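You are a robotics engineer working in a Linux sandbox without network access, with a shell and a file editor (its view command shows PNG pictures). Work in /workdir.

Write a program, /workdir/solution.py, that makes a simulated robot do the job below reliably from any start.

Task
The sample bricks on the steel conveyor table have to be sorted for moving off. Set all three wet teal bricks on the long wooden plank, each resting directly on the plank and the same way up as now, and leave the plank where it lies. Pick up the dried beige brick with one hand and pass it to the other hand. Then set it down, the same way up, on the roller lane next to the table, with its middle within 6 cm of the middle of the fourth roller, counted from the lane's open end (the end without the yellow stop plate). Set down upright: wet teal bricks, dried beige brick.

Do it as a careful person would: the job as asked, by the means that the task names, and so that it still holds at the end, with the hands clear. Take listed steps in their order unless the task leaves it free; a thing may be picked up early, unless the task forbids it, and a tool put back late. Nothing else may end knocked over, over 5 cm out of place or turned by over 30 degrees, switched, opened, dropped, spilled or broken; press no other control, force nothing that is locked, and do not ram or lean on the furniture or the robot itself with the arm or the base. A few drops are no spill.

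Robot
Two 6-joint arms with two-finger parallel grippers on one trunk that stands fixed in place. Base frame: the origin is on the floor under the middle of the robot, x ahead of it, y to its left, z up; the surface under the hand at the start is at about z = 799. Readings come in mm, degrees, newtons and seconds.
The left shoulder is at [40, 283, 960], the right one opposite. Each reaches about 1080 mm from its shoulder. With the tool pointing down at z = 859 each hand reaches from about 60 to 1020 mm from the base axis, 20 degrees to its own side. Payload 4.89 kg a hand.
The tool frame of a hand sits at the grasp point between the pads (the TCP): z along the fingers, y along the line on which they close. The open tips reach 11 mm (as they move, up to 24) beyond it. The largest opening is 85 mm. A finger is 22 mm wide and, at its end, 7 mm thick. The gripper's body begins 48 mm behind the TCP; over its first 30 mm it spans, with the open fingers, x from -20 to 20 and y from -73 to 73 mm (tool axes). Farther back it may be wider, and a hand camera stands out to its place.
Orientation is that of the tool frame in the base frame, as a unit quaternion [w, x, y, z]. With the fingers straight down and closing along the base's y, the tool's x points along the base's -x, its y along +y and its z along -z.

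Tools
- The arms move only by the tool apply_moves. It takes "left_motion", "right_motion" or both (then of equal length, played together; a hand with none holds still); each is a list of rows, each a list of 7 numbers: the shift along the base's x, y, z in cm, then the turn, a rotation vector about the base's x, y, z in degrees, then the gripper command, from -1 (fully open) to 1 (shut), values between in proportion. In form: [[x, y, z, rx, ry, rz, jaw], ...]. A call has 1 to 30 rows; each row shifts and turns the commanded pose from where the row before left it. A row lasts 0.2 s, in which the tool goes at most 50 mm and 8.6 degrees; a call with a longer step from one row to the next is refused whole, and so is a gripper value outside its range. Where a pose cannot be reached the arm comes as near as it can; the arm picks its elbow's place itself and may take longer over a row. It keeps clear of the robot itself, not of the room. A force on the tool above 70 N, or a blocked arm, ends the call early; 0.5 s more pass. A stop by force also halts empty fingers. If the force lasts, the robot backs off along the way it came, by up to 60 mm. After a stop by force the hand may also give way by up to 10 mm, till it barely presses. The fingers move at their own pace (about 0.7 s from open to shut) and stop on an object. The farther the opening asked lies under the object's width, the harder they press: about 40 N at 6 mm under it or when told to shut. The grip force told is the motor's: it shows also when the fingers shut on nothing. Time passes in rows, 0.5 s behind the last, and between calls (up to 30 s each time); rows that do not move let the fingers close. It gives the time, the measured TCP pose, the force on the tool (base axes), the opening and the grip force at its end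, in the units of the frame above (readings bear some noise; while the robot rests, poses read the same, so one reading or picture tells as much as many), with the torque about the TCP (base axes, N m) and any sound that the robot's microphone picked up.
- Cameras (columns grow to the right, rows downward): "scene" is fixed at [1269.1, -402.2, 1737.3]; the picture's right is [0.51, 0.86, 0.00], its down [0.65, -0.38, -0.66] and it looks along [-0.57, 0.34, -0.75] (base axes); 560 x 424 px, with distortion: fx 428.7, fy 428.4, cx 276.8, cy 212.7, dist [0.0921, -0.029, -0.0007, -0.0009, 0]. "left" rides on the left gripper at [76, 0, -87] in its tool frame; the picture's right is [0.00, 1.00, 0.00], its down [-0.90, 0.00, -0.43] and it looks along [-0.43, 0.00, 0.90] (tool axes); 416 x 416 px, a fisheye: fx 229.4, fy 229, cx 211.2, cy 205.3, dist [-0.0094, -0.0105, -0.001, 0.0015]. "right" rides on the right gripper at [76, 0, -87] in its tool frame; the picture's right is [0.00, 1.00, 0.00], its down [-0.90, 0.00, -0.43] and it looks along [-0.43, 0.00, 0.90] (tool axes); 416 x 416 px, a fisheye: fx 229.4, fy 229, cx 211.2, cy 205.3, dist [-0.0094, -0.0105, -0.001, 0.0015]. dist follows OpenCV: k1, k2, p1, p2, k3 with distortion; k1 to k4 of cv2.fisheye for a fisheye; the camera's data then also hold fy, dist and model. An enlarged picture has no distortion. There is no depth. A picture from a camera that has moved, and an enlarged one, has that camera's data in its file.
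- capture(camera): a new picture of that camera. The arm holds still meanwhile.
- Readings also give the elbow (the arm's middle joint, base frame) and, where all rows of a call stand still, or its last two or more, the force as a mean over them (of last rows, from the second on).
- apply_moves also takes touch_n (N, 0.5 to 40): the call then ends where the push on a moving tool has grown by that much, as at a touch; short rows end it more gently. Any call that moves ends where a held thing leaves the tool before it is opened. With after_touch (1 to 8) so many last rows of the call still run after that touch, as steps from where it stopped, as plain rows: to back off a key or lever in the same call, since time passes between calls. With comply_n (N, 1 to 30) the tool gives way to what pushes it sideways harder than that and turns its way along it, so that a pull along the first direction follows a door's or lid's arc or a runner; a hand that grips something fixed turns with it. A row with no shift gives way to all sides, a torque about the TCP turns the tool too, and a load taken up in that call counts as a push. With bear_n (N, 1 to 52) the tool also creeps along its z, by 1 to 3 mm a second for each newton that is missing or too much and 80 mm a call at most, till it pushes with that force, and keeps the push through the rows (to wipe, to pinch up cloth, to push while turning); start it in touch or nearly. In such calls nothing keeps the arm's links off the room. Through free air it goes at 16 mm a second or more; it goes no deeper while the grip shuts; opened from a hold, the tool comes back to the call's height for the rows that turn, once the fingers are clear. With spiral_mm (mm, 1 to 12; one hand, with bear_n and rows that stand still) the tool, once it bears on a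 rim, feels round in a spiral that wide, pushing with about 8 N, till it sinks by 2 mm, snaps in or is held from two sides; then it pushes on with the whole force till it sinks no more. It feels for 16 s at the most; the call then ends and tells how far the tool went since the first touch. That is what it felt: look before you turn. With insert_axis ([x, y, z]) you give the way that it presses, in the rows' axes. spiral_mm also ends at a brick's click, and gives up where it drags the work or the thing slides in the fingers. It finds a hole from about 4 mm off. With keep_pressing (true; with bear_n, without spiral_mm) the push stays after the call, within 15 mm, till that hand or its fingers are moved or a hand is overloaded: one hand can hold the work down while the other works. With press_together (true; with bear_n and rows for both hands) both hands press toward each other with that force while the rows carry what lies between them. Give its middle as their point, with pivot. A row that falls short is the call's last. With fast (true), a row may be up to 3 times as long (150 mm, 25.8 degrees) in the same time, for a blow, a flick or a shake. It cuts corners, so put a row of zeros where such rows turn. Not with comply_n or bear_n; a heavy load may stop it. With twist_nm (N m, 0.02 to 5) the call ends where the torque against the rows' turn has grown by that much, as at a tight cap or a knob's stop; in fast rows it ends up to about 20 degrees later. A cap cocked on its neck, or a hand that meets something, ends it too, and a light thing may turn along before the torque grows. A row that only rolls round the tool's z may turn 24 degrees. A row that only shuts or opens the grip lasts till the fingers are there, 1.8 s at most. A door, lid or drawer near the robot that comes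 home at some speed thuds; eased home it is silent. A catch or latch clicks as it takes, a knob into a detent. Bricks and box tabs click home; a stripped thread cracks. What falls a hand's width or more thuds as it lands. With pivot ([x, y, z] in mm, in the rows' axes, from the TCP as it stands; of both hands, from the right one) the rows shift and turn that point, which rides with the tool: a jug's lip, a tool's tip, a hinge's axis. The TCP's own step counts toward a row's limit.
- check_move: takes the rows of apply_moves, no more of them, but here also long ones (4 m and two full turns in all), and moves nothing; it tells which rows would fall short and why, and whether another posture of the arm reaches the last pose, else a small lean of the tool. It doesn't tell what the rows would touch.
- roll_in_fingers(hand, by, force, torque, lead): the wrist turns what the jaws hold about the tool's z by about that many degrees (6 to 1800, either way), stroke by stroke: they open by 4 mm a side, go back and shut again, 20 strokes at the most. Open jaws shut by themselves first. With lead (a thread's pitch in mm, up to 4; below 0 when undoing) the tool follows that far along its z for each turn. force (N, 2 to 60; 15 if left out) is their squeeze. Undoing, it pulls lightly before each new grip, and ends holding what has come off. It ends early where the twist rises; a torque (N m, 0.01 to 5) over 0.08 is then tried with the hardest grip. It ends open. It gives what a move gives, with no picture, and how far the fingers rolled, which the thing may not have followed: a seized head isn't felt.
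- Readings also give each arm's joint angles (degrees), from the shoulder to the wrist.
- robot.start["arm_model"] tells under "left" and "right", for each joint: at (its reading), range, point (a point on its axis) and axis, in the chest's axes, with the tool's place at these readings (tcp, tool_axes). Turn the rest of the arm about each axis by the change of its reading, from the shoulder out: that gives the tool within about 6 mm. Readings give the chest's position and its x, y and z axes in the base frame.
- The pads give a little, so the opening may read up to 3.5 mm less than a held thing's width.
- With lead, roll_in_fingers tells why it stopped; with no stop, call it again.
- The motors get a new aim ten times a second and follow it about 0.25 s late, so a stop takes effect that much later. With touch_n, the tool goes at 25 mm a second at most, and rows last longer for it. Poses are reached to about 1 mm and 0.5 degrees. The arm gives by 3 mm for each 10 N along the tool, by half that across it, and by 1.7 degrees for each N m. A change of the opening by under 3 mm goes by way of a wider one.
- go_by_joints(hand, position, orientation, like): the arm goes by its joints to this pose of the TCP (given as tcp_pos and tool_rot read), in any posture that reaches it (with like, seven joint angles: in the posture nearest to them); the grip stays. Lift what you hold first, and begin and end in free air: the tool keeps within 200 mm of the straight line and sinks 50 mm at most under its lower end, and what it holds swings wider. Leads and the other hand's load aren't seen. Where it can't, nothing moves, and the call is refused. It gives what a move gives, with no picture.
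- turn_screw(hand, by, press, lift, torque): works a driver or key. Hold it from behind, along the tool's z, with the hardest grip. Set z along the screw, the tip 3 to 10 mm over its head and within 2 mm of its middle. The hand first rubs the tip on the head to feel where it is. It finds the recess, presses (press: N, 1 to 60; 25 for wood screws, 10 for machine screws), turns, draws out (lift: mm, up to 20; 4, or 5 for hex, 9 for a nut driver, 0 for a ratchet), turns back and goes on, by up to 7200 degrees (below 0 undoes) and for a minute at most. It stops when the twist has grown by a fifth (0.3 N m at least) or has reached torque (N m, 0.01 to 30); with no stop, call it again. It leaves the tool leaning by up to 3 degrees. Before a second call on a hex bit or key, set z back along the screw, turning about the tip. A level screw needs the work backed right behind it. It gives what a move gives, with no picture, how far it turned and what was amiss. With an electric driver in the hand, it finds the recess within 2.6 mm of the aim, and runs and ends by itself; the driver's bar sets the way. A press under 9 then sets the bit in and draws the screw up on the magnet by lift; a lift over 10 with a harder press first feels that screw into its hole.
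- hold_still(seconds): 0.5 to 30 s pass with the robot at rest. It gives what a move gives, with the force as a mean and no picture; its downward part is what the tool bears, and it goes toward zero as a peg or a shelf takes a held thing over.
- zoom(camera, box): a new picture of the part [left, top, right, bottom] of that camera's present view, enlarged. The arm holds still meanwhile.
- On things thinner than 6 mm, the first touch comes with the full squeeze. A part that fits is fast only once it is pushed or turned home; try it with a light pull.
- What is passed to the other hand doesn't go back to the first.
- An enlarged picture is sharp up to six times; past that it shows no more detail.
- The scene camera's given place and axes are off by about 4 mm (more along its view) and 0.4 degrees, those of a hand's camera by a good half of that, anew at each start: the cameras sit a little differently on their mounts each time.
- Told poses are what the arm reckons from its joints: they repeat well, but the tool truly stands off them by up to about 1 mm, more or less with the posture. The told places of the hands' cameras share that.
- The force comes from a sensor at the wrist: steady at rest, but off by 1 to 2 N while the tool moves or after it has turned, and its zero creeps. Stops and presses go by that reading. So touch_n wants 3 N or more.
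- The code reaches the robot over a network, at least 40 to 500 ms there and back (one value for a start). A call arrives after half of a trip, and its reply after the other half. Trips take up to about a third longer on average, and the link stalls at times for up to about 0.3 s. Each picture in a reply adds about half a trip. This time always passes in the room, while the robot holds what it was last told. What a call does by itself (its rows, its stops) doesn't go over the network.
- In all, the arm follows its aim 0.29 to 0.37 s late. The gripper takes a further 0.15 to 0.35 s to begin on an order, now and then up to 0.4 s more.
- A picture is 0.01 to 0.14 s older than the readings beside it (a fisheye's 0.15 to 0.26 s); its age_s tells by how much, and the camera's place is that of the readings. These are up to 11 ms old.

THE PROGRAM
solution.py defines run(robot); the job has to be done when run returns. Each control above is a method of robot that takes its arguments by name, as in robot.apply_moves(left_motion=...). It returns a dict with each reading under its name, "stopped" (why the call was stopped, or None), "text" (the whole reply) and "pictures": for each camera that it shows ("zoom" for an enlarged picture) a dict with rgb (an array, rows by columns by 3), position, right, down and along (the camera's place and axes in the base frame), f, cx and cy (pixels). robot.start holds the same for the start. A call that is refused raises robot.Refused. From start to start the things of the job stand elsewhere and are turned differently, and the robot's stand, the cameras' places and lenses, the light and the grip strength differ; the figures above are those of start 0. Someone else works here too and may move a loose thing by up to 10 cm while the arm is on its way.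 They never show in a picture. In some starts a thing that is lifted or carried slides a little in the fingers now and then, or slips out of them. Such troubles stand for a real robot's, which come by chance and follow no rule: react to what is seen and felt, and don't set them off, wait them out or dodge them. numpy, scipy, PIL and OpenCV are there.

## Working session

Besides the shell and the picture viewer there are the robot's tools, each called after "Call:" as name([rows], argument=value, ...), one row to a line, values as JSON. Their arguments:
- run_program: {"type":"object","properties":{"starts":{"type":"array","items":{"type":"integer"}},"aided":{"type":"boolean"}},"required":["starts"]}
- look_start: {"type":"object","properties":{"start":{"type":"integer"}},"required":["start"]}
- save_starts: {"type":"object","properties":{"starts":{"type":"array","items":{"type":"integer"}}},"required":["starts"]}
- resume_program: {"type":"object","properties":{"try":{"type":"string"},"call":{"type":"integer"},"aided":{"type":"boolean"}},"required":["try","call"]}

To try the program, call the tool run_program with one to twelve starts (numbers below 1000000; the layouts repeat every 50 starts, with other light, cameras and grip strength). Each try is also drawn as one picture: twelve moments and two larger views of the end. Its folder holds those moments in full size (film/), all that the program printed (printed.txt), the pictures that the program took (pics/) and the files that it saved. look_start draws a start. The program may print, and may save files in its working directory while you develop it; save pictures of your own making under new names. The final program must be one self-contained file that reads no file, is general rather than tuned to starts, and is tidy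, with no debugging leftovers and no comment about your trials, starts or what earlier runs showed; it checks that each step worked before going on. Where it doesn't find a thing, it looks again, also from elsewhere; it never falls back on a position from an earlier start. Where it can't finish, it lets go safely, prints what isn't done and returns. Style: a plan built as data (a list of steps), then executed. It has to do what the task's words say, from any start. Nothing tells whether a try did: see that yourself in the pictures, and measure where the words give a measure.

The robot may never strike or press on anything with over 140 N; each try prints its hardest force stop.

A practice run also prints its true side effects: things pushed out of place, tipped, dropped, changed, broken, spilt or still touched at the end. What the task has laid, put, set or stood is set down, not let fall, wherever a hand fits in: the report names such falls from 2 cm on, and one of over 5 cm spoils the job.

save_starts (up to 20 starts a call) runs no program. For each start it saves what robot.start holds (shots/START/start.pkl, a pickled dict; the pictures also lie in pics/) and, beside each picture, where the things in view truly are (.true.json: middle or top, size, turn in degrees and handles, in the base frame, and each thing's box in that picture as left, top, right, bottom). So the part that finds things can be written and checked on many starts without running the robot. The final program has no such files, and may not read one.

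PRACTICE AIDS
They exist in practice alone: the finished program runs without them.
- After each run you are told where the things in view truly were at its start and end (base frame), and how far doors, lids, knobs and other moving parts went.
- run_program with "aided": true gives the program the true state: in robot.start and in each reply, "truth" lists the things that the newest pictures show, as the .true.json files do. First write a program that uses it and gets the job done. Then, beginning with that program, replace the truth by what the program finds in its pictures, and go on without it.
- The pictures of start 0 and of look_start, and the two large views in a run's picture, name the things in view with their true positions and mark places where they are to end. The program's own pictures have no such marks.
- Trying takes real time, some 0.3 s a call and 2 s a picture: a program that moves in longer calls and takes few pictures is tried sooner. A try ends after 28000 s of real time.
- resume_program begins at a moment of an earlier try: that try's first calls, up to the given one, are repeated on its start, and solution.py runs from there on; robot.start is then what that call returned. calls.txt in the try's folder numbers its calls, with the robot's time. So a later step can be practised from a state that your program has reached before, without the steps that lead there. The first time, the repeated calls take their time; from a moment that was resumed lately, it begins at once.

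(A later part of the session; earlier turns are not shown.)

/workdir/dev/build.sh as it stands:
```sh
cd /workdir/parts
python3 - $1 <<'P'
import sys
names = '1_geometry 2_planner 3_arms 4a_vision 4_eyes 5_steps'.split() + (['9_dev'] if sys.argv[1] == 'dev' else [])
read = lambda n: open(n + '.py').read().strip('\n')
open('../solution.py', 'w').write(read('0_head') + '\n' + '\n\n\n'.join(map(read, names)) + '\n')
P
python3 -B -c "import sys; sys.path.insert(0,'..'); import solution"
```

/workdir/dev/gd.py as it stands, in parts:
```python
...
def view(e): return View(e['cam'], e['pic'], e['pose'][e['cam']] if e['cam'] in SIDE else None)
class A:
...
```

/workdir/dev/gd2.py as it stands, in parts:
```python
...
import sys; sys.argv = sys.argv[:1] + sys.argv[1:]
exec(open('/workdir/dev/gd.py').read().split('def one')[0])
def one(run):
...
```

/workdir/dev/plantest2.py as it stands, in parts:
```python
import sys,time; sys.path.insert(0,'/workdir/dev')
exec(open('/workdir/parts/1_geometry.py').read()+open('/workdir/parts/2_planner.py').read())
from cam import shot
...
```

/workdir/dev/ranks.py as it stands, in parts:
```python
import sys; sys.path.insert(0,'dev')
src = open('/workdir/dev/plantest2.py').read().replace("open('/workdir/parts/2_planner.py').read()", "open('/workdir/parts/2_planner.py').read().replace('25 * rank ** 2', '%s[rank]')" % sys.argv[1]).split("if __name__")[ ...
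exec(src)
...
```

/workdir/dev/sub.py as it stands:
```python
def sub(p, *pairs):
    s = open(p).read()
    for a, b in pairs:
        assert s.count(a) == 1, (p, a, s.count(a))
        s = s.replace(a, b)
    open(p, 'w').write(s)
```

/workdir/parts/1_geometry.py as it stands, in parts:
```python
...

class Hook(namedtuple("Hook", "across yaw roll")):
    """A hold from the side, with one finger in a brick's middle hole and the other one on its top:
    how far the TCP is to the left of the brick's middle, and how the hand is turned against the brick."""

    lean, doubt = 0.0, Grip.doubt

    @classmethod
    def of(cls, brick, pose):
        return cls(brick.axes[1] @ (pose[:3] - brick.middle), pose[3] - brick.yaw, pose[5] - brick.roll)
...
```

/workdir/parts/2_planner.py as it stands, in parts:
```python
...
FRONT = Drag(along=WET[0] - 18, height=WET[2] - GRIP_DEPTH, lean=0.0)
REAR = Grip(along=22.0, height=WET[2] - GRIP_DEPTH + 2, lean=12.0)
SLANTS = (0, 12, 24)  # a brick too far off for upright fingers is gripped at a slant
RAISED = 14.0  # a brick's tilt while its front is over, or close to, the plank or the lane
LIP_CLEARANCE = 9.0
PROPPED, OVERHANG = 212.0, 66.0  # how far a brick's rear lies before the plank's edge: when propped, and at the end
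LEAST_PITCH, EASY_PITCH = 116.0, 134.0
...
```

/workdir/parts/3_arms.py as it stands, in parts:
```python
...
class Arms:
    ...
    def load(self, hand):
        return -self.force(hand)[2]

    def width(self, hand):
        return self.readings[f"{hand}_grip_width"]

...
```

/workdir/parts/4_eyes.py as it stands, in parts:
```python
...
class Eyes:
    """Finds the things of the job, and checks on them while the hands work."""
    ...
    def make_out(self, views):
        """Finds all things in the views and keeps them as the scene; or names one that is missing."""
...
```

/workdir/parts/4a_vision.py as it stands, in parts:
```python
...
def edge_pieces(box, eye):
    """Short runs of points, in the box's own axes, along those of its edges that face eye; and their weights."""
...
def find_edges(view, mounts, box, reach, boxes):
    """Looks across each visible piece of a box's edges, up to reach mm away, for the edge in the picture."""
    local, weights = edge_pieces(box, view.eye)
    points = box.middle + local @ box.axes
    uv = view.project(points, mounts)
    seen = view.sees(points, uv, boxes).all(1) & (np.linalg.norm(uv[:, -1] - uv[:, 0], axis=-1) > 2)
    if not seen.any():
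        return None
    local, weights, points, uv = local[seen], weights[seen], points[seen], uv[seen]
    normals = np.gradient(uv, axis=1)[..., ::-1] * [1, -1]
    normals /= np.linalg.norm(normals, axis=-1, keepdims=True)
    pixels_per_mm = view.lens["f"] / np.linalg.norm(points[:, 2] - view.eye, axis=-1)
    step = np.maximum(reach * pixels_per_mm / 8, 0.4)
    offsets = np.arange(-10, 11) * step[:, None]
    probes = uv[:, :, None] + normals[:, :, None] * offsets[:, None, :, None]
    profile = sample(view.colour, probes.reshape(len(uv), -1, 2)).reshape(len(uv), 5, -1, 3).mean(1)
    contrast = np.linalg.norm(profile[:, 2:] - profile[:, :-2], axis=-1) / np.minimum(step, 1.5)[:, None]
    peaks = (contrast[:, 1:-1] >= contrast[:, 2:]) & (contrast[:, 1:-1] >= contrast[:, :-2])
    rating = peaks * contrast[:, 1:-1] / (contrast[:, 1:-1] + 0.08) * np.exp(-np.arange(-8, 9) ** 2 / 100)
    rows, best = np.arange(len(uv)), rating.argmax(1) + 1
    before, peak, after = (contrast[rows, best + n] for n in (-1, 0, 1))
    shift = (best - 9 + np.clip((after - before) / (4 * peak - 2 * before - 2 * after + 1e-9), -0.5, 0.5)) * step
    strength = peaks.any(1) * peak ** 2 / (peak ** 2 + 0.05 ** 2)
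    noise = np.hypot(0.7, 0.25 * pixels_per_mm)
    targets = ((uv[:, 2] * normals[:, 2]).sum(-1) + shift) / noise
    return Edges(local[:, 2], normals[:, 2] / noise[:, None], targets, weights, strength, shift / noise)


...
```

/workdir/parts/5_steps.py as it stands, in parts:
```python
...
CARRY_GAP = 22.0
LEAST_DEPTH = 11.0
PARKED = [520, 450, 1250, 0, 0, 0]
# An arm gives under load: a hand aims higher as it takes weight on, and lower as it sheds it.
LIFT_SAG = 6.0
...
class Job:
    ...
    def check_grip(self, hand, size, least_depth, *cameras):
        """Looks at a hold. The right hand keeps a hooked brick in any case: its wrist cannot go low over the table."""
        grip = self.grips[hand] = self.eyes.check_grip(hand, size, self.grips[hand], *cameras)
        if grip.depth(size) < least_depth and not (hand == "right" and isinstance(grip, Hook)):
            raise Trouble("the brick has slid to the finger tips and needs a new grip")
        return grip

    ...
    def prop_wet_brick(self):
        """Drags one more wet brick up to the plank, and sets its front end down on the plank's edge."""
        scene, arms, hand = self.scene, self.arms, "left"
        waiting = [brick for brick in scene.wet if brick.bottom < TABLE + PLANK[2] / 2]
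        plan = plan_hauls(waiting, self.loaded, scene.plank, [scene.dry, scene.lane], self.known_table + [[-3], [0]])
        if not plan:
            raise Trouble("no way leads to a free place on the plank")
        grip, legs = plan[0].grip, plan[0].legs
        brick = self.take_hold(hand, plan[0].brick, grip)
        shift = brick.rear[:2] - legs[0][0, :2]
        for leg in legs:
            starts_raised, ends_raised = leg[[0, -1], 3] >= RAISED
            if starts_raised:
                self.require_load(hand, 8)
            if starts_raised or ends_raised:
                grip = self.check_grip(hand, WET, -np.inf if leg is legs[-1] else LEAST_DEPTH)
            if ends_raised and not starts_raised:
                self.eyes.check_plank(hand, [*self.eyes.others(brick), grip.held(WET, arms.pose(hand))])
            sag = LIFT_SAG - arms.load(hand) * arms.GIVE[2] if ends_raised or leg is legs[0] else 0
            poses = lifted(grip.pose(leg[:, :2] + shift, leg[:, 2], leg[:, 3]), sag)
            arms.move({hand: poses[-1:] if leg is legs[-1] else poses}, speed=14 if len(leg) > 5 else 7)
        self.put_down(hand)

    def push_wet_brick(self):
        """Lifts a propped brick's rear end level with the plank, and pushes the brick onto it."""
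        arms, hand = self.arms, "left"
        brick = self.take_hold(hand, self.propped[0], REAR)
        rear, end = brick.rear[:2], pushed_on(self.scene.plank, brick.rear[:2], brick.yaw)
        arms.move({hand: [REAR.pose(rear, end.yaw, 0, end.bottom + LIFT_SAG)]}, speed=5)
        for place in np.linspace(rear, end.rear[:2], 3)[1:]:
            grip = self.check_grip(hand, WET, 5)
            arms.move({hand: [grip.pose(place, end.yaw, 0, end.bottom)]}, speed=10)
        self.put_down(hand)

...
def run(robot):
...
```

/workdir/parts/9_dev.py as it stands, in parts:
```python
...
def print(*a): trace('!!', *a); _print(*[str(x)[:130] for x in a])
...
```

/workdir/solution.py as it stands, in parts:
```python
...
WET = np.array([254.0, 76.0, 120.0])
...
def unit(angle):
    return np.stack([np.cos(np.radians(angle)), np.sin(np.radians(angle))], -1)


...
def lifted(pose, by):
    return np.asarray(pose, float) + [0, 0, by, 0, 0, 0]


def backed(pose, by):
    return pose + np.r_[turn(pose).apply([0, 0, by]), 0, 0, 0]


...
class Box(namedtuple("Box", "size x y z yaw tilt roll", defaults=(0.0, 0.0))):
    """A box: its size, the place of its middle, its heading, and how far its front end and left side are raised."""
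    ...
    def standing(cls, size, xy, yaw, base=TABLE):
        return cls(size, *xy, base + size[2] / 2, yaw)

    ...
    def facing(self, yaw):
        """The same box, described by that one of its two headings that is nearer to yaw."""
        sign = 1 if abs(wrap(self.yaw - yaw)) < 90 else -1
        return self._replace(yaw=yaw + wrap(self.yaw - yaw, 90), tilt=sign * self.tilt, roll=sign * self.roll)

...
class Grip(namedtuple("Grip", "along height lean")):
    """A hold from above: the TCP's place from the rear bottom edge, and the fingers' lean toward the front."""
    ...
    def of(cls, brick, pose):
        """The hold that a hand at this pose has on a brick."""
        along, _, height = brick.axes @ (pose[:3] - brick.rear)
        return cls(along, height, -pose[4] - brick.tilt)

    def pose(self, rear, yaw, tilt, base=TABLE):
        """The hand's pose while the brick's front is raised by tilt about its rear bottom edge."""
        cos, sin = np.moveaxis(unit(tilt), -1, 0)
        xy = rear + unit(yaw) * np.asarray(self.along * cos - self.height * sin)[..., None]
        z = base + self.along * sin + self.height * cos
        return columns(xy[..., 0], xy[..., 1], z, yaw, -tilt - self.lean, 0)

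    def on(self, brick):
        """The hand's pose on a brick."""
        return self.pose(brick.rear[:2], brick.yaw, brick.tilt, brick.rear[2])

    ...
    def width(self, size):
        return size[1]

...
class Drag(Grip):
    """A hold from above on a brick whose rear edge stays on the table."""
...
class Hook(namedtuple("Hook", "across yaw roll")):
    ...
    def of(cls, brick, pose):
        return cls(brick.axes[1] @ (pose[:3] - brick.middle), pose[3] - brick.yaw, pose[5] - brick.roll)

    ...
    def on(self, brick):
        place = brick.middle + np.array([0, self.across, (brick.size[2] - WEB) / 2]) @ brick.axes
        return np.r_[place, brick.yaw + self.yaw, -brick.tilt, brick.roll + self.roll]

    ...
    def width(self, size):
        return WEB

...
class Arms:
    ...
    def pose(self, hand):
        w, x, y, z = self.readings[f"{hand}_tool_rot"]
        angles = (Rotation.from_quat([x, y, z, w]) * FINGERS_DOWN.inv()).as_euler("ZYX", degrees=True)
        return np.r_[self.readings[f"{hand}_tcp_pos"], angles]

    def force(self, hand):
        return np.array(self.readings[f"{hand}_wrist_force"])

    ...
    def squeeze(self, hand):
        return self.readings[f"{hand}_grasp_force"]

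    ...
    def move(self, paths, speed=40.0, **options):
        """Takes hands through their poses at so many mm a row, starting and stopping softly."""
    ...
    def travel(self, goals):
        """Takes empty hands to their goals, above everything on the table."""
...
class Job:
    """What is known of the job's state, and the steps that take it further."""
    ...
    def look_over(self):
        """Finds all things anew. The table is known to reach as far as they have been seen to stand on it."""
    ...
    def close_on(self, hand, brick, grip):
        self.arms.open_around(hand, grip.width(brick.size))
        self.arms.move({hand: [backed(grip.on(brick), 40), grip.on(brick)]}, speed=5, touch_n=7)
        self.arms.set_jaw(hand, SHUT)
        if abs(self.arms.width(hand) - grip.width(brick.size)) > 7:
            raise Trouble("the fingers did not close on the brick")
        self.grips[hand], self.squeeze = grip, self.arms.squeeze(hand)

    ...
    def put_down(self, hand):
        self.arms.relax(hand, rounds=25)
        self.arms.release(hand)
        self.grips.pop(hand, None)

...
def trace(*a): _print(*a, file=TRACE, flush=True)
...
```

```bash
cd /workdir; python3 - <<'E'
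import sys; sys.path.insert(0,'/workdir/dev')
from sub import sub
sub('/workdir/parts/4a_vision.py',
 ('''    local, weights = edge_pieces(box, view.eye)
''', '''    if np.all(np.abs(box.axes @ (view.eye - box.middle)) <= box.size / 2):
        return None
    local, weights = edge_pieces(box, view.eye)
'''))
E
sh dev/build.sh dev
cat >> solution.py <<'E'


def _run(robot):
    job = Job(robot); arms = job.arms; job.look_over(); hand = 'left'
    def true():
        p = arms.pose(hand)
        t = min((t for t in arms.readings['truth'] if t['name'] == 'wet brick'), key=lambda t: np.linalg.norm(t['centre'] - p[:3]))
        return t
    def report(tag, sign=1):
        p = arms.pose(hand); t = true()
        T = Box(WET, *t['centre'], p[3], sign * t['tilt'])
        trace('##', tag, np.array(Grip.of(T, p)), 'tilt', t['tilt'], 'F', arms.force(hand).round(), 'w', arms.width(hand), 'g', arms.squeeze(hand))
    brick = max(job.scene.wet, key=lambda b: b.y).facing(0)
    for depth, lean in ((25, 0), (32, 0), (39, 0), (19, 0), (23, 12), (30, 12), (36, 12)):
        grip = Drag(236, 120 - depth, lean)
        try:
            arms.travel({hand: backed(grip.on(brick), 55)}) if arms.pose(hand)[2] > 1100 else arms.move({hand: [backed(grip.on(brick), 55)]})
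            job.close_on(hand, brick, grip); report(f'd{depth} l{lean} closed')
            rear = brick.rear[:2]; u = unit(brick.yaw)
            arms.move({hand: lifted(grip.pose(rear, brick.yaw, np.linspace(0, 14, 5)), 6)}, speed=7); report('raised')
            for k in range(3):
                arms.move({hand: [grip.pose(rear + 55 * u, brick.yaw, 14)]}, speed=14); report(' fwd')
                arms.move({hand: [grip.pose(rear, brick.yaw, 14)]}, speed=14); report(' back')
            arms.move({hand: [grip.pose(rear, brick.yaw, 5)]}, speed=7)
        except Trouble as e:
            trace('## trouble', str(e)[:80])
        job.put_down(hand)
        t = min((t for t in robot.capture(camera='scene')['truth'] if t['name'] == 'wet brick'), key=lambda t: np.linalg.norm(t['centre'][:2] - brick.xy))
        brick = Box.standing(WET, t['centre'][:2], t['yaw']).facing(0)
E
python3 -B -c "import solution"
```

```text
(no output)
```

Call:
run_program(starts=[105], aided=true)

```text
start 105: the program ran to its end; ended at 188 s after 101 calls; force stops 0; side effects: none; picture: runs/035_start105/film.png
truly, at the start (base frame, mm): wet brick middle [611.0, 358.0, 860.0], turned -23.0 degrees; wooden plank middle [955.0, 300.0, 811.0], turned 0.0 degrees; wet brick middle [730.0, -70.0, 860.0], turned -6.0 degrees; wet brick middle [634.0, 122.0, 860.0], turned 168.0 degrees; dried brick middle [678.0, 717.0, 856.0], turned 124.0 degrees; roller lane top [620.0, -330.0, 800.0], turned -90.0 degrees; third lane roller middle [613.0, -330.0, 780.0], turned to 0.0 degrees (shut 0.0, open 360.0); fourth lane roller middle [657.0, -330.0, 780.0], turned to 0.0 degrees (shut 0.0, open 360.0); second lane roller middle [569.0, -330.0, 780.0], turned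 to 0.0 degrees (shut 0.0, open 360.0); fifth lane roller middle [701.0, -330.0, 780.0], turned to 0.0 degrees (shut 0.0, open 360.0); first lane roller middle [525.0, -330.0, 780.0], turned to 0.0 degrees (shut 0.0, open 360.0); sixth lane roller middle [745.0, -330.0, 780.0], turned to 0.0 degrees (shut 0.0, open 360.0); seventh lane roller middle [789.0, -330.0, 780.0], turned to 0.0 degrees (shut 0.0, open 360.0); eighth lane roller middle [833.0, -330.0, 780.0], turned to 0.0 degrees (shut 0.0, open 360.0); ninth lane roller middle [877.0, -330.0, 780.0], turned to 0.0 degrees (shut 0.0, open 360.0); tenth lane roller middle [921.0, -330.0, 780.0], turned to 0.0 degrees (shut 0.0, open 360.0)
truly, at the end (base frame, mm): wet brick middle [557.0, 379.0, 860.0], turned -25.0 degrees; wooden plank middle [955.0, 300.0, 811.0], turned 0.0 degrees; wet brick middle [730.0, -70.0, 860.0], turned -6.0 degrees; wet brick middle [634.0, 122.0, 860.0], turned 168.0 degrees; dried brick middle [678.0, 717.0, 856.0], turned 124.0 degrees; roller lane top [620.0, -330.0, 800.0], turned -90.0 degrees
truly, parts that move: third lane roller turns from 0 (shut) to 360 (open) degrees: 0 at the start, 0 to 0 on the way, 0 at the end; fourth lane roller turns from 0 (shut) to 360 (open) degrees: 0 at the start, 0 to 0 on the way, 0 at the end; second lane roller turns from 0 (shut) to 360 (open) degrees: 0 at the start, 0 to 0 on the way, 0 at the end; fifth lane roller turns from 0 (shut) to 360 (open) degrees: 0 at the start, 0 to 0 on the way, 0 at the end; first lane roller turns from 0 (shut) to 360 (open) degrees: 0 at the start, 0 to 0 on the way, 0 at the end; sixth lane roller turns from 0 (shut) to 360 (open) degrees: 0 at the start, 0 to 0 on the way, 0 at the end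; seventh lane roller turns from 0 (shut) to 360 (open) degrees: 0 at the start, 0 to 0 on the way, 0 at the end; eighth lane roller turns from 0 (shut) to 360 (open) degrees: 0 at the start, 0 to 0 on the way, 0 at the end
```

```bash
cd /workdir; grep '^##\|STOP' runs/035_start105/trace.txt | cut -c1-150
```

```text
## d25 l0 closed [236.8  94.7   0.1] tilt 0 F [-1. -2.  1.] w 75.9 g 21.1
## raised [236.3  96.7  -0.5] tilt 14 F [ -4.   0. -24.] w 75.9 g 20.5
##  fwd [241.1 105.7   3. ] tilt 11 F [ -5.   1. -23.] w 75.9 g 20.8
##  back [241.6 106.2   2.9] tilt 12 F [  8.  -3. -16.] w 75.9 g 20.3
##  fwd [242.8 107.3   4.3] tilt 9 F [ -6.   2. -23.] w 75.9 g 20.8
##  back [242.9 108.4   3. ] tilt 12 F [  7.  -3. -14.] w 75.9 g 20.9
##  fwd [244.7 114.4   5.8] tilt 7 F [ -5.   2. -24.] w 75.9 g 20.8
##  back [244.6 114.    4.7] tilt 10 F [  7.  -2. -15.] w 75.9 g 21.1
## d32 l0 closed [237.   89.4  -0. ] tilt 0 F [3. 2. 2.] w 75.9 g 20.7
## raised [235.3  91.1   0.5] tilt 13 F [ -3.   0. -22.] w 75.9 g 19.9
##  fwd [239.9  99.3   2.7] tilt 11 F [ -5.   2. -23.] w 75.9 g 19.2
##  back [240.5 101.    2.8] tilt 12 F [  8.  -3. -15.] w 75.9 g 20.0
##  fwd [243.9 108.2   6.5] tilt 7 F [ -5.   3. -23.] w 75.9 g 19.8
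##  back [244.  109.8   5.5] tilt 9 F [  7.  -4. -14.] w 75.9 g 20.3
##  fwd [245.1 113.    7.5] tilt 6 F [ -5.   2. -20.] w 75.9 g 20.3
##  back [245.8 114.3   6.7] tilt 8 F [  4.  -3. -13.] w 75.9 g 19.9
## trouble the fingers did not close on the brick
## d19 l0 closed [235.9 101.4   0.3] tilt 0 F [-1.  2.  4.] w 75.9 g 21.2
## raised [235.9 103.4  -0.8] tilt 14 F [ -2.  -0. -23.] w 75.9 g 20.8
##  fwd [240.4 113.8   3.8] tilt 10 F [ -5.   2. -23.] w 75.9 g 20.9
##  back [240.9 113.9   3. ] tilt 12 F [  4.  -3. -16.] w 75.9 g 20.4
##  fwd [243.5 120.    5.7] tilt 8 F [ -4.   1. -22.] w 75.9 g 20.9
##  back [243.1 121.5   5.1] tilt 9 F [  3.  -2. -16.] w 75.9 g 21.1
122 _run l [695 321 964 -24 -15   0] F [-1  0  1] w 20.0 g 2 | [590 367 860] y-24 t0 in [-138   -2  -71] STOP stopped in row 6 (left hand): the held t
## trouble stopped in row 6 (left hand): the held thing left the tool; the commanded pose i
## d23 l12 closed [236.6  97.6  11.7] tilt 0 F [0. 3. 2.] w 75.9 g 21.1
140 _run l [663 334 954 -24 -25   0] F [ 0 -1  0] w 0.0 g 17 | [582 369 860] y-24 t0 in [-120    0  -48] STOP stopped in row 14 (left hand): the held 
## trouble stopped in row 14 (left hand): the held thing left the tool; the commanded pose 
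## d30 l12 closed [235.8  92.4  11.8] tilt 0 F [1. 0. 3.] w 76.4 g 19.9
## raised [235.   94.7  12.6] tilt 13 F [ -3.   1. -22.] w 75.9 g 19.3
##  fwd [250.1 129.5  22.3] tilt 4 F [ -3.   2. -21.] w 75.9 g 19.7
##  back [250.8 130.5  21.8] tilt 5 F [  5.  -5. -15.] w 75.9 g 19.7
163 _run l [682 326 954 -24 -27   0] F [1 0 0] w 37.2 g 2 | [557 379 860] y-25 t0 in [-163   -2  -23] STOP stopped in row 5 (left hand): the held thin
## trouble stopped in row 5 (left hand): the held thing left the tool; the commanded pose i
## trouble the fingers did not close on the brick
```

```bash
cd /workdir; python3 - <<'E'
import sys; sys.path.insert(0,'/workdir/dev')
from sub import sub
sub('/workdir/parts/1_geometry.py',
 ('class Hook(namedtuple', '''class Push(Grip):
    """A hold from above on the rear end of a brick whose front part lies on the plank."""

    doubt = 0.002

    def slips(self, brick, slid):
        """The fingers may run ahead on the brick, while its rear end sinks."""
        return [self + np.array([along, slid, -slid * share]) for along in range(-6, 43, 6) for share in (0.2, 0.4)]


class Hook(namedtuple'''))
sub('/workdir/parts/2_planner.py', ("REAR = Grip(", "REAR = Push("), ("PROPPED, OVERHANG = 212.0, 66.0", "PROPPED, OVERHANG = 226.0, 66.0"))
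sub('/workdir/parts/5_steps.py',
 ('''        arms.move({hand: [REAR.pose(rear, end.yaw, 0, end.bottom + LIFT_SAG)]}, speed=5)
        for place in np.linspace(rear, end.rear[:2], 3)[1:]:
            grip = self.check_grip(hand, WET, 5)
            arms.move({hand: [grip.pose(place, end.yaw, 0, end.bottom)]}, speed=10)
''', '''        arms.move({hand: [REAR.pose(rear, end.yaw, 0, end.bottom + arms.sag(hand, PUSH_LOAD))]}, speed=5)
        places = np.linspace(rear, end.rear[:2], 1 + math.ceil(math.dist(rear, end.rear[:2]) / 42))
        for leg in zip(places, places[1:]):
            grip = self.check_grip(hand, WET, LEAST_DEPTH)
            arms.move({hand: grip.pose(np.array(leg), end.yaw, 0, end.bottom + arms.sag(hand, PUSH_LOAD))}, speed=8)
'''),
 ("            sag = LIFT_SAG - arms.load(hand) * arms.GIVE[2] if ends_raised or leg is legs[0] else 0\n",
  "            sag = arms.sag(hand, END_LOAD) if ends_raised or leg is legs[0] else 0\n"),
 ("speed=14 if len(leg) > 5 else 7)", "speed=8 if starts_raised or ends_raised else 14)"),
 ("LEAST_DEPTH = 11.0\n", "LEAST_DEPTH = 11.0\nEND_LOAD, PUSH_LOAD = 20.0, 12.0  # what the hand bears of a wet brick: with the front raised, and while pushing\n"))
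sub('/workdir/parts/3_arms.py',
 ('''    def width(self, hand):''', '''    def sag(self, hand, load):
        """How far a hand will sink when its load comes to so much."""
        return (load - self.load(hand)) * self.GIVE[2]

    def width(self, hand):'''))
E
sed -i 's/^            arms.move({hand: poses\[-1:\] if leg is legs\[-1\] else poses}, speed=8 if starts_raised or ends_raised else 14)/            speed = 8 if starts_raised or ends_raised else 14\n            arms.move({hand: poses[-1:] if leg is legs[-1] else poses}, speed)/' parts/5_steps.py
sh dev/build.sh dev
cat > dev/gp.py <<'E'
"""replay wet rear-grip checks"""
exec(open('/workdir/dev/gd.py').read().split('def one')[0])
def one(run):
    L = pickle.load(open(run + '/log.pkl', 'rb'))['log']; a = A(); E = Eyes(None, a); out = []
    E.make_out([view(x) for x in L[:6]])
    last = None
    for k, e in enumerate(L):
        if e['tag'] == 'survey': last = None
        if e['tag'] != 'check_grip' or e['cam'] != 'left' or abs(e['width']['left'] - 76) > 1.5: continue
        p = e['pose']['left']; tr = [t for x in L[k:k+2] for t in x['truth'] or [] if t['name'] == 'wet brick']
        t = min(tr, key=lambda t: np.linalg.norm(t['centre'] - p[:3]))
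        T = Box(WET, *t['centre'], p[3], t['tilt']); true = Grip.of(T, p)
        if true.along > 150: continue
        a.e = e; E.look = lambda *c: [view(x) for x in L[k:k+2]]
        g0 = REAR if last is None else last
        r = np.array(E.check_grip('left', WET, Push(*g0))) - true
        last = tuple(true)
        out.append((run[-12:], round(e['t']), np.array(g0), np.array(true), r))
    return out
if __name__ == '__main__':
    runs = [r for p in sys.argv[1:] for r in sorted(glob.glob(f'/workdir/runs/{p}*'))]
    with Pool(2) as P: R = sum(P.map(one, runs, 1), [])
    for r in R:
        if abs(r[4]).max() > 4 or abs(r[2] - r[3]).max() > 6: print(*r)
    X = np.array([r[4] for r in R]); print(len(R), X.mean(0), X.std(0), abs(X).max(0))
E
python3 -B dev/gp.py 033 034; timeout 400 python3 -B dev/plantest4.py 0 30 | tail -32 | cut -c1-200
```

```text
034_start105 90 [23.4 97.7 11.3] [ 66.  115.3   4.9] [-0.5 -1.  -0.1]
034_start121 86 [22. 97. 12.] [ 23.9 100.2  10.4] [-2.  -4.1  2.2]
034_start129 96 [22. 97. 12.] [ 23.9 100.   10. ] [-2.4 -4.3  1.6]
034_start129 208 [22. 97. 12.] [25.3 99.4 10.1] [-3.2 -4.6  1.5]
96 [-1.2 -0.9  0.1] [1.  1.1 0.5] [3.8 4.6 2.2]
0 3 4 [889. 250.] ['c493 y87 -27>-105 n5 pts61 up7 s0', 'c411 y338 13>59 n5 pts47 up7 s0', 'c709 y-91 3>-298 n5 pts96 up8 s0']
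1 3 3 [795. 300.] ['c391 y188 -20>-73 n5 pts40 up8 s0', 'c361 y351 0>51 n5 pts30 up8 s0', 'c458 y-9 0>-297 n5 pts56 up7 s0']
2 3 4 [830. 425.] ['c290 y424 0>-1 n5 pts28 up7 s0', 'c349 y257 -16>-137 n5 pts38 up8 s0', 'c2305 y-43 19>-301 n11 pts260 up52 s12']
3 3 7 [903. 379.] ['c424 y475 29>52 n5 pts49 up8 s0', 'c1366 y216 -101>-91 n7 pts147 up47 s0', 'c1454 y-67 -9>-301 n5 pts176 up7 s12']
4 3 5 [830. 438.] ['c303 y579 0>141 n5 pts30 up7 s0', 'c630 y-41 -70>-297 n5 pts83 up7 s0', 'c306 y305 0>-133 n5 pts31 up7 s0']
5 3 5 [955. 300.] ['c473 y358 -23>108 n5 pts58 up7 s0', 'c429 y123 -12>-151 n5 pts51 up7 s0', 'c1322 y-71 -6>-301 n5 pts143 up7 s12']
6 3 4 [820. 493.] ['c375 y571 -24>130 n5 pts41 up7 s0', 'c316 y269 -4>-216 n5 pts32 up7 s0', 'c1395 y109 19>-81 n5 pts197 up7 s0']
7 3 4 [880. 353.] ['c368 y131 -20>-174 n5 pts40 up8 s0', 'c429 y381 34>-36 n5 pts51 up8 s0', 'c1878 y-68 14>-299 n9 pts253 up22 s0']
8 3 6 [817. 242.] ['c542 y74 55>-298 n5 pts69 up8 s0', 'c717 y474 -48>302 n6 pts63 up29 s0', 'c295 y286 0>49 n5 pts29 up8 s0']
9 3 3 [988. 300.] ['c751 y218 2>-25 n9 pts103 up15 s0', 'c935 y93 -3>-163 n5 pts108 up7 s0', 'c891 y-10 -1>-296 n5 pts78 up7 s12']
10 3 3 [785. 314.] ['c444 y445 -38>223 n5 pts53 up8 s0', 'c351 y183 -14>-94 n5 pts37 up7 s0', 'c486 y5 5>-298 n9 pts63 up18 s0']
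11 3 6 [937. 374.] ['c402 y384 -15>50 n5 pts46 up7 s0', 'c783 y170 -0>-175 n5 pts54 up19 s0', 'c544 y1 -46>-302 n5 pts69 up8 s0']
12 3 5 [830. 397.] ['c423 y416 24>-33 n5 pts48 up7 s0', 'c361 y242 1>-157 n5 pts28 up8 s0', 'c636 y14 -60>-298 n6 pts63 up28 s0']
13 3 2 [880. 261.] ['c594 y312 31>0 n6 pts46 up21 s0', 'c788 y21 -5>-261 n6 pts56 up22 s0', 'c329 y132 0>-130 n5 pts30 up8 s0']
14 3 5 [795. 380.] ['c348 y364 -3>-1 n5 pts29 up12 s0', 'c624 y560 38>130 n6 pts56 up26 s0', 'c1032 y144 -89>-137 n7 pts100 up43 s0']
15 3 4 [880. 268.] ['c357 y281 5>7 n5 pts37 up7 s0', 'c510 y110 -22>-120 n5 pts44 up8 s0', 'c986 y-61 7>-301 n5 pts118 up13 s0']
16 3 4 [836. 336.] ['c323 y359 0>44 n5 pts34 up8 s0', 'c558 y80 -26>-164 n5 pts72 up7 s0', 'c1207 y-99 12>-298 n5 pts177 up7 s0']
17 3 5 [780. 217.] ['c369 y287 -13>99 n5 pts40 up7 s0', 'c1306 y31 -5>-70 n5 pts183 up8 s0', 'c701 y-93 -0>-286 n5 pts56 up20 s0']
18 3 4 [830. 480.] ['c318 y588 -1>110 n5 pts32 up7 s0', 'c391 y375 16>-134 n5 pts44 up7 s0', 'c451 y200 -8>-264 n5 pts40 up8 s0']
19 3 4 [830. 347.] ['c439 y464 -24>159 n5 pts47 up7 s0', 'c787 y215 51>-173 n7 pts63 up42 s0', 'c595 y39 0>-297 n5 pts67 up7 s0']
20 3 4 [823. 307.] ['c773 y-9 -72>-171 n8 pts75 up37 s0', 'c614 y461 14>137 n6 pts44 up24 s0', 'c405 y304 -16>7 n5 pts42 up7 s0']
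21 3 4 [830. 358.] ['c307 y228 0>-130 n5 pts31 up7 s0', 'c416 y375 10>-7 n5 pts36 up7 s0', 'c1051 y12 -133>-289 n6 pts134 up31 s0']
22 3 7 [800. 387.] ['c282 y295 0>-104 n5 pts26 up7 s0', 'c1270 y515 -88>154 n5 pts183 up7 s0', 'c1596 y9 49>-301 n6 pts178 up36 s0']
23 3 4 [965. 350.] ['c294 y524 -5>185 n5 pts28 up7 s0', 'c328 y55 -14>-264 n5 pts34 up8 s0', 'c328 y282 4>-76 n5 pts34 up7 s0']
24 3 3 [830. 226.] ['c432 y323 -32>164 n5 pts50 up7 s0', 'c633 y-60 16>-294 n6 pts44 up28 s0', 'c320 y82 7>-159 n5 pts33 up8 s0']
25 3 4 [780. 181.] ['c680 y69 22>-119 n6 pts49 up25 s0', 'c336 y-72 -3>-249 n5 pts33 up7 s0', 'c1519 y371 -87>100 n5 pts216 up8 s0']
26 3 5 [920. 250.] ['c634 y492 -50>298 n6 pts66 up21 s0', 'c483 y155 23>-111 n5 pts52 up7 s0', 'c405 y-39 -22>-249 n5 pts46 up7 s0']
27 3 3 [830. 204.] ['c483 y254 0>50 n5 pts31 up7 s0', 'c1789 y48 31>-104 n6 pts197 up22 s0', 'c1828 y-133 12>-301 n14 pts126 up79 s0']
28 3 3 [780. 170.] ['c345 y218 -6>61 n5 pts37 up7 s0', 'c376 y-82 -8>-234 n5 pts41 up7 s0', 'c338 y99 -3>-65 n5 pts27 up7 s0']
29 3 6 [794. 342.] ['c473 y474 26>55 n5 pts52 up7 s0', 'c414 y174 -17>-151 n5 pts41 up8 s0', 'c852 y-43 -75>-279 n10 pts84 up43 s0']
```

```bash
cd /workdir; sed -i 's/^SLANTS = (0, 12, 24)/SLANTS = (0, 6, 12, 24)/' parts/2_planner.py; sh dev/build.sh dev
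```

```text
(no output)
```

Call:
run_program(starts=[105,152,173,177,161,209], aided=true)

```text
start 105: the program ran to its end; ended at 707 s after 458 calls; force stops 0; side effects: none; picture: runs/036_start105/film.png
truly, at the start (base frame, mm): wet brick middle [611.0, 358.0, 860.0], turned -23.0 degrees; wooden plank middle [955.0, 300.0, 811.0], turned 0.0 degrees; wet brick middle [730.0, -70.0, 860.0], turned -6.0 degrees; wet brick middle [634.0, 122.0, 860.0], turned 168.0 degrees; dried brick middle [678.0, 717.0, 856.0], turned 124.0 degrees; roller lane top [620.0, -330.0, 800.0], turned -90.0 degrees; third lane roller middle [613.0, -330.0, 780.0], turned to 0.0 degrees (shut 0.0, open 360.0); fourth lane roller middle [657.0, -330.0, 780.0], turned to 0.0 degrees (shut 0.0, open 360.0); second lane roller middle [569.0, -330.0, 780.0], turned to 0.0 degrees (shut 0.0, open 360.0); fifth lane roller middle [701.0, -330.0, 780.0], turned to 0.0 degrees (shut 0.0, open 360.0); first lane roller middle [525.0, -330.0, 780.0], turned to 0.0 degrees (shut 0.0, open 360.0); sixth lane roller middle [745.0, -330.0, 780.0], turned to 0.0 degrees (shut 0.0, open 360.0); seventh lane roller middle [789.0, -330.0, 780.0], turned to 0.0 degrees (shut 0.0, open 360.0); eighth lane roller middle [833.0, -330.0, 780.0], turned to 0.0 degrees (shut 0.0, open 360.0); ninth lane roller middle [877.0, -330.0, 780.0], turned to 0.0 degrees (shut 0.0, open 360.0); tenth lane roller middle [921.0, -330.0, 780.0], turned to 0.0 degrees (shut 0.0, open 360.0)
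truly, at the end (base frame, mm): wet brick middle [936.0, 411.0, 882.0], turned -1.0 degrees; wooden plank middle [957.0, 300.0, 811.0], turned 0.0 degrees; wet brick middle [934.0, -2.0, 882.0], turned -1.0 degrees; wet brick middle [936.0, 147.0, 882.0], turned 180.0 degrees; dried brick middle [653.0, -320.0, 856.0], turned -180.0 degrees
truly, parts that move: third lane roller turns from 0 (shut) to 360 (open) degrees: 0 at the start, 0 to 0 on the way, -0 at the end; fourth lane roller turns from 0 (shut) to 360 (open) degrees: 0 at the start, 0 to 0 on the way, -0 at the end; second lane roller turns from 0 (shut) to 360 (open) degrees: 0 at the start, 0 to 0 on the way, -0 at the end; fifth lane roller turns from 0 (shut) to 360 (open) degrees: 0 at the start, 0 to 0 on the way, -0 at the end; first lane roller turns from 0 (shut) to 360 (open) degrees: 0 at the start, 0 to 0 on the way, -0 at the end; sixth lane roller turns from 0 (shut) to 360 (open) degrees: 0 at the start, 0 to 0 on the way, -0 at the end; seventh lane roller turns from 0 (shut) to 360 (open) degrees: 0 at the start, 0 to 0 on the way, -0 at the end; eighth lane roller turns from 0 (shut) to 360 (open) degrees: 0 at the start, 0 to 0 on the way, -0 at the end
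While trying to prop the first wet brick on the plank: stopped in row 13 (left hand): the held thing left the tool; the commanded 
While trying to prop the first wet brick on the plank: the brick has slid to the finger tips and needs a new grip
While trying to push the second wet brick onto the plank: the brick has slid to the finger tips and needs a new grip
While trying to pick up the dried brick: stopped in row 21 (left hand): the held thing left the tool; the commanded pose is now th
While trying to pick up the dried brick: stopped in row 21 (left hand): the held thing left the tool; the commanded pose is now th

start 152: the program ran to its end; ended at 652 s after 418 calls; force stops 0; side effects: none; picture: runs/036_start152/film.png
truly, at the start (base frame, mm): wet brick middle [587.0, 424.0, 860.0], turned 0.0 degrees; wooden plank middle [830.0, 425.0, 811.0], turned 0.0 degrees; wet brick middle [672.0, -43.0, 860.0], turned 19.0 degrees; wet brick middle [589.0, 255.0, 860.0], turned -16.0 degrees; dried brick middle [624.0, 696.0, 856.0], turned -104.0 degrees; roller lane top [570.0, -330.0, 800.0], turned -90.0 degrees; third lane roller middle [563.0, -330.0, 780.0], turned to 0.0 degrees (shut 0.0, open 360.0); second lane roller middle [519.0, -330.0, 780.0], turned to 0.0 degrees (shut 0.0, open 360.0); fourth lane roller middle [607.0, -330.0, 780.0], turned to 0.0 degrees (shut 0.0, open 360.0); first lane roller middle [475.0, -330.0, 780.0], turned to 0.0 degrees (shut 0.0, open 360.0); fifth lane roller middle [651.0, -330.0, 780.0], turned to 0.0 degrees (shut 0.0, open 360.0); sixth lane roller middle [695.0, -330.0, 780.0], turned to 0.0 degrees (shut 0.0, open 360.0); seventh lane roller middle [739.0, -330.0, 780.0],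 turned to 0.0 degrees (shut 0.0, open 360.0)
truly, at the end (base frame, mm): wet brick middle [811.0, 422.0, 882.0], turned 0.0 degrees; wooden plank middle [831.0, 425.0, 811.0], turned 0.0 degrees; wet brick middle [809.0, 122.0, 882.0], turned -2.0 degrees; wet brick middle [810.0, 288.0, 882.0], turned -1.0 degrees; dried brick middle [617.0, -319.0, 856.0], turned -180.0 degrees; first lane roller middle [475.0, -330.0, 780.0], turned to -0.0 degrees (shut 0.0, open 360.0)
truly, parts that move: third lane roller turns from 0 (shut) to 360 (open) degrees: 0 at the start, 0 to 0 on the way, -0 at the end; second lane roller turns from 0 (shut) to 360 (open) degrees: 0 at the start, 0 to 0 on the way, -0 at the end; fourth lane roller turns from 0 (shut) to 360 (open) degrees: 0 at the start, 0 to 0 on the way, -0 at the end; first lane roller turns from 0 (shut) to 360 (open) degrees: 0 at the start, 0 to 0 on the way, -0 at the end; fifth lane roller turns from 0 (shut) to 360 (open) degrees: 0 at the start, 0 to 0 on the way, -0 at the end; sixth lane roller turns from 0 (shut) to 360 (open) degrees: 0 at the start, 0 to 0 on the way, -0 at the end; seventh lane roller turns from 0 (shut) to 360 (open) degrees: 0 at the start, 0 to 0 on the way, -0 at the end; eighth lane roller turns from 0 (shut) to 360 (open) degrees: 0 at the start, 0 to 0 on the way, -0 at the end
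While trying to prop the second wet brick on the plank: the brick has slid to the finger tips and needs a new grip
While trying to pick up the dried brick: the brick no longer hangs in the hand
While trying to pick up the dried brick: the brick no longer hangs in the hand

start 173: the program ran to its end; ended at 476 s after 302 calls; force stops 0; side effects: none; picture: runs/036_start173/film.png
truly, at the start (base frame, mm): wet brick middle [738.0, 524.0, 860.0], turned 175.0 degrees; wooden plank middle [965.0, 350.0, 811.0], turned 0.0 degrees; wet brick middle [736.0, 55.0, 860.0], turned 166.0 degrees; wet brick middle [700.0, 281.0, 860.0], turned -176.0 degrees; dried brick middle [729.0, 786.0, 856.0], turned 74.0 degrees; roller lane top [620.0, -280.0, 800.0], turned -90.0 degrees; first lane roller middle [525.0, -280.0, 780.0], turned to 0.0 degrees (shut 0.0, open 360.0); second lane roller middle [569.0, -280.0, 780.0], turned to 0.0 degrees (shut 0.0, open 360.0); third lane roller middle [613.0, -280.0, 780.0], turned to 0.0 degrees (shut 0.0, open 360.0); fourth lane roller middle [657.0, -280.0, 780.0], turned to 0.0 degrees (shut 0.0, open 360.0); fifth lane roller middle [701.0, -280.0, 780.0], turned to 0.0 degrees (shut 0.0, open 360.0); sixth lane roller middle [745.0, -280.0, 780.0], turned to 0.0 degrees (shut 0.0, open 360.0); seventh lane roller middle [789.0, -280.0, 780.0], turned to 0.0 degrees (shut 0.0, open 360.0)
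truly, at the end (base frame, mm): wet brick middle [948.0, 534.0, 882.0], turned 179.0 degrees; wooden plank middle [966.0, 350.0, 811.0], turned 0.0 degrees; wet brick middle [946.0, 84.0, 882.0], turned 179.0 degrees; wet brick middle [946.0, 270.0, 882.0], turned 180.0 degrees; dried brick middle [663.0, -275.0, 856.0], turned -180.0 degrees
truly, parts that move: first lane roller turns from 0 (shut) to 360 (open) degrees: 0 at the start, 0 to 0 on the way, 0 at the end; second lane roller turns from 0 (shut) to 360 (open) degrees: 0 at the start, 0 to 0 on the way, 0 at the end; third lane roller turns from 0 (shut) to 360 (open) degrees: 0 at the start, 0 to 0 on the way, 0 at the end; fourth lane roller turns from 0 (shut) to 360 (open) degrees: 0 at the start, 0 to 0 on the way, 0 at the end; fifth lane roller turns from 0 (shut) to 360 (open) degrees: 0 at the start, 0 to 0 on the way, 0 at the end; sixth lane roller turns from 0 (shut) to 360 (open) degrees: 0 at the start, 0 to 0 on the way, 0 at the end; seventh lane roller turns from 0 (shut) to 360 (open) degrees: 0 at the start, 0 to 0 on the way, 0 at the end; eighth lane roller turns from 0 (shut) to 360 (open) degrees: 0 at the start, 0 to 0 on the way, 0 at the end

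start 177: the program ran to its end; ended at 549 s after 345 calls; force stops 0; side effects: none; picture: runs/036_start177/film.png
truly, at the start (base frame, mm): wet brick middle [570.0, 254.0, 860.0], turned 0.0 degrees; wooden plank middle [830.0, 204.0, 811.0], turned 0.0 degrees; wet brick middle [594.0, -133.0, 860.0], turned -168.0 degrees; wet brick middle [606.0, 47.0, 860.0], turned 31.0 degrees; dried brick middle [614.0, 450.0, 856.0], turned -122.0 degrees; roller lane top [570.0, -380.0, 800.0], turned -90.0 degrees; second lane roller middle [519.0, -380.0, 780.0], turned to 0.0 degrees (shut 0.0, open 360.0); third lane roller middle [563.0, -380.0, 780.0], turned to 0.0 degrees (shut 0.0, open 360.0); first lane roller middle [475.0, -380.0, 780.0], turned to 0.0 degrees (shut 0.0, open 360.0); fourth lane roller middle [607.0, -380.0, 780.0], turned to 0.0 degrees (shut 0.0, open 360.0); fifth lane roller middle [651.0, -380.0, 780.0], turned to 0.0 degrees (shut 0.0, open 360.0); sixth lane roller middle [695.0, -380.0, 780.0], turned to 0.0 degrees (shut 0.0, open 360.0); seventh lane roller middle [739.0, -380.0, 780.0], turned to 0.0 degrees (shut 0.0, open 360.0); eighth lane roller middle [783.0, -380.0, 780.0], turned to 0.0 degrees (shut 0.0, open 360.0); ninth lane roller middle [827.0, -380.0, 780.0], turned to 0.0 degrees (shut 0.0, open 360.0)
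truly, at the end (base frame, mm): wet brick middle [814.0, 252.0, 882.0], turned -1.0 degrees; wooden plank middle [831.0, 204.0, 811.0], turned 0.0 degrees; wet brick middle [810.0, -94.0, 882.0], turned 179.0 degrees; wet brick middle [810.0, 101.0, 882.0], turned -1.0 degrees; dried brick middle [608.0, -383.0, 856.0], turned 180.0 degrees; first lane roller middle [475.0, -380.0, 780.0], turned to 0.0 degrees (shut 0.0, open 360.0); second lane roller middle [519.0, -380.0, 780.0], turned to 0.0 degrees (shut 0.0, open 360.0)
truly, parts that move: second lane roller turns from 0 (shut) to 360 (open) degrees: 0 at the start, 0 to 0 on the way, 0 at the end; third lane roller turns from 0 (shut) to 360 (open) degrees: 0 at the start, 0 to 0 on the way, 0 at the end; first lane roller turns from 0 (shut) to 360 (open) degrees: 0 at the start, 0 to 0 on the way, 0 at the end; fourth lane roller turns from 0 (shut) to 360 (open) degrees: 0 at the start, 0 to 0 on the way, 0 at the end; fifth lane roller turns from 0 (shut) to 360 (open) degrees: 0 at the start, 0 to 0 on the way, 0 at the end; sixth lane roller turns from 0 (shut) to 360 (open) degrees: 0 at the start, 0 to 0 on the way, 0 at the end; seventh lane roller turns from 0 (shut) to 360 (open) degrees: 0 at the start, 0 to 0 on the way, 0 at the end; eighth lane roller turns from 0 (shut) to 360 (open) degrees: 0 at the start, 0 to 0 on the way, 0 at the end
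While trying to prop the first wet brick on the plank: the brick has slid to the finger tips and needs a new grip

start 161: the program ran to its end; ended at 471 s after 300 calls; force stops 0; side effects: none; picture: runs/036_start161/film.png
truly, at the start (base frame, mm): wet brick middle [641.0, 384.0, 860.0], turned 165.0 degrees; wooden plank middle [937.0, 374.0, 811.0], turned 1.0 degrees; wet brick middle [615.0, -1.0, 860.0], turned 134.0 degrees; wet brick middle [663.0, 170.0, 860.0], turned 0.0 degrees; dried brick middle [580.0, 721.0, 856.0], turned -5.0 degrees; roller lane top [570.0, -330.0, 800.0], turned -90.0 degrees; fourth lane roller middle [607.0, -330.0, 780.0], turned to 0.0 degrees (shut 0.0, open 360.0); fifth lane roller middle [651.0, -330.0, 780.0], turned to 0.0 degrees (shut 0.0, open 360.0); third lane roller middle [563.0, -330.0, 780.0], turned to 0.0 degrees (shut 0.0, open 360.0); sixth lane roller middle [695.0, -330.0, 780.0], turned to 0.0 degrees (shut 0.0, open 360.0); second lane roller middle [519.0, -330.0, 780.0], turned to 0.0 degrees (shut 0.0, open 360.0); seventh lane roller middle [739.0, -330.0, 780.0], turned to 0.0 degrees (shut 0.0, open 360.0); first lane roller middle [475.0, -330.0, 780.0], turned to 0.0 degrees (shut 0.0, open 360.0); eighth lane roller middle [783.0, -330.0, 780.0], turned to 0.0 degrees (shut 0.0, open 360.0); ninth lane roller middle [827.0, -330.0, 780.0], turned to 0.0 degrees (shut 0.0, open 360.0); tenth lane roller middle [871.0, -330.0, 780.0], turned to 0.0 degrees (shut 0.0, open 360.0)
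truly, at the end (base frame, mm): wet brick middle [920.0, 419.0, 882.0], turned -179.0 degrees; wooden plank middle [938.0, 374.0, 811.0], turned 1.0 degrees; wet brick middle [925.0, 72.0, 882.0], turned 180.0 degrees; wet brick middle [923.0, 206.0, 882.0], turned 0.0 degrees; dried brick middle [606.0, -328.0, 856.0], turned -180.0 degrees; first lane roller middle [475.0, -330.0, 780.0], turned to 0.0 degrees (shut 0.0, open 360.0)
truly, parts that move: fourth lane roller turns from 0 (shut) to 360 (open) degrees: 0 at the start, 0 to 0 on the way, 0 at the end; fifth lane roller turns from 0 (shut) to 360 (open) degrees: 0 at the start, 0 to 0 on the way, 0 at the end; third lane roller turns from 0 (shut) to 360 (open) degrees: 0 at the start, 0 to 0 on the way, 0 at the end; sixth lane roller turns from 0 (shut) to 360 (open) degrees: 0 at the start, 0 to 0 on the way, 0 at the end; second lane roller turns from 0 (shut) to 360 (open) degrees: 0 at the start, 0 to 0 on the way, 0 at the end; seventh lane roller turns from 0 (shut) to 360 (open) degrees: 0 at the start, 0 to 0 on the way, 0 at the end; first lane roller turns from 0 (shut) to 360 (open) degrees: 0 at the start, 0 to 0 on the way, 0 at the end; eighth lane roller turns from 0 (shut) to 360 (open) degrees: 0 at the start, 0 to 0 on the way, 0 at the end

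start 209: the program ran to its end; ended at 610 s after 309 calls; force stops 0; side effects: none; picture: runs/036_start209/film.png
truly, at the start (base frame, mm): wet brick middle [721.0, 218.0, 860.0], turned -178.0 degrees; wooden plank middle [988.0, 300.0, 811.0], turned 0.0 degrees; wet brick middle [728.0, -10.0, 860.0], turned 0.0 degrees; wet brick middle [693.0, 92.0, 860.0], turned 177.0 degrees; dried brick middle [763.0, 596.0, 856.0], turned 159.0 degrees; roller lane top [620.0, -330.0, 800.0], turned -90.0 degrees; second lane roller middle [569.0, -330.0, 780.0], turned to 0.0 degrees (shut 0.0, open 360.0); first lane roller middle [525.0, -330.0, 780.0], turned to 0.0 degrees (shut 0.0, open 360.0); third lane roller middle [613.0, -330.0, 780.0], turned to 0.0 degrees (shut 0.0, open 360.0); fourth lane roller middle [657.0, -330.0, 780.0], turned to 0.0 degrees (shut 0.0, open 360.0); fifth lane roller middle [701.0, -330.0, 780.0], turned to 0.0 degrees (shut 0.0, open 360.0); sixth lane roller middle [745.0, -330.0, 780.0], turned to 0.0 degrees (shut 0.0, open 360.0); seventh lane roller middle [789.0, -330.0, 780.0], turned to 0.0 degrees (shut 0.0, open 360.0)
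truly, at the end (base frame, mm): wet brick middle [969.0, 265.0, 882.0], turned -180.0 degrees; wooden plank middle [989.0, 300.0, 811.0], turned 0.0 degrees; wet brick middle [969.0, 1.0, 882.0], turned 0.0 degrees; wet brick middle [970.0, 142.0, 882.0], turned 180.0 degrees; dried brick middle [651.0, -329.0, 856.0], turned 0.0 degrees
truly, parts that move: second lane roller turns from 0 (shut) to 360 (open) degrees: 0 at the start, 0 to 0 on the way, -0 at the end; first lane roller turns from 0 (shut) to 360 (open) degrees: 0 at the start, 0 to 0 on the way, -0 at the end; third lane roller turns from 0 (shut) to 360 (open) degrees: 0 at the start, 0 to 0 on the way, -0 at the end; fourth lane roller turns from 0 (shut) to 360 (open) degrees: 0 at the start, 0 to 0 on the way, -0 at the end; fifth lane roller turns from 0 (shut) to 360 (open) degrees: 0 at the start, 0 to 0 on the way, -0 at the end; sixth lane roller turns from 0 (shut) to 360 (open) degrees: 0 at the start, 0 to 0 on the way, -0 at the end; seventh lane roller turns from 0 (shut) to 360 (open) degrees: 0 at the start, 0 to 0 on the way, -0 at the end; speed dial turns from -60 (shut) to 60 (open) degrees: 0 at the start, 0 to 0 on the way, 0 at the end
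```

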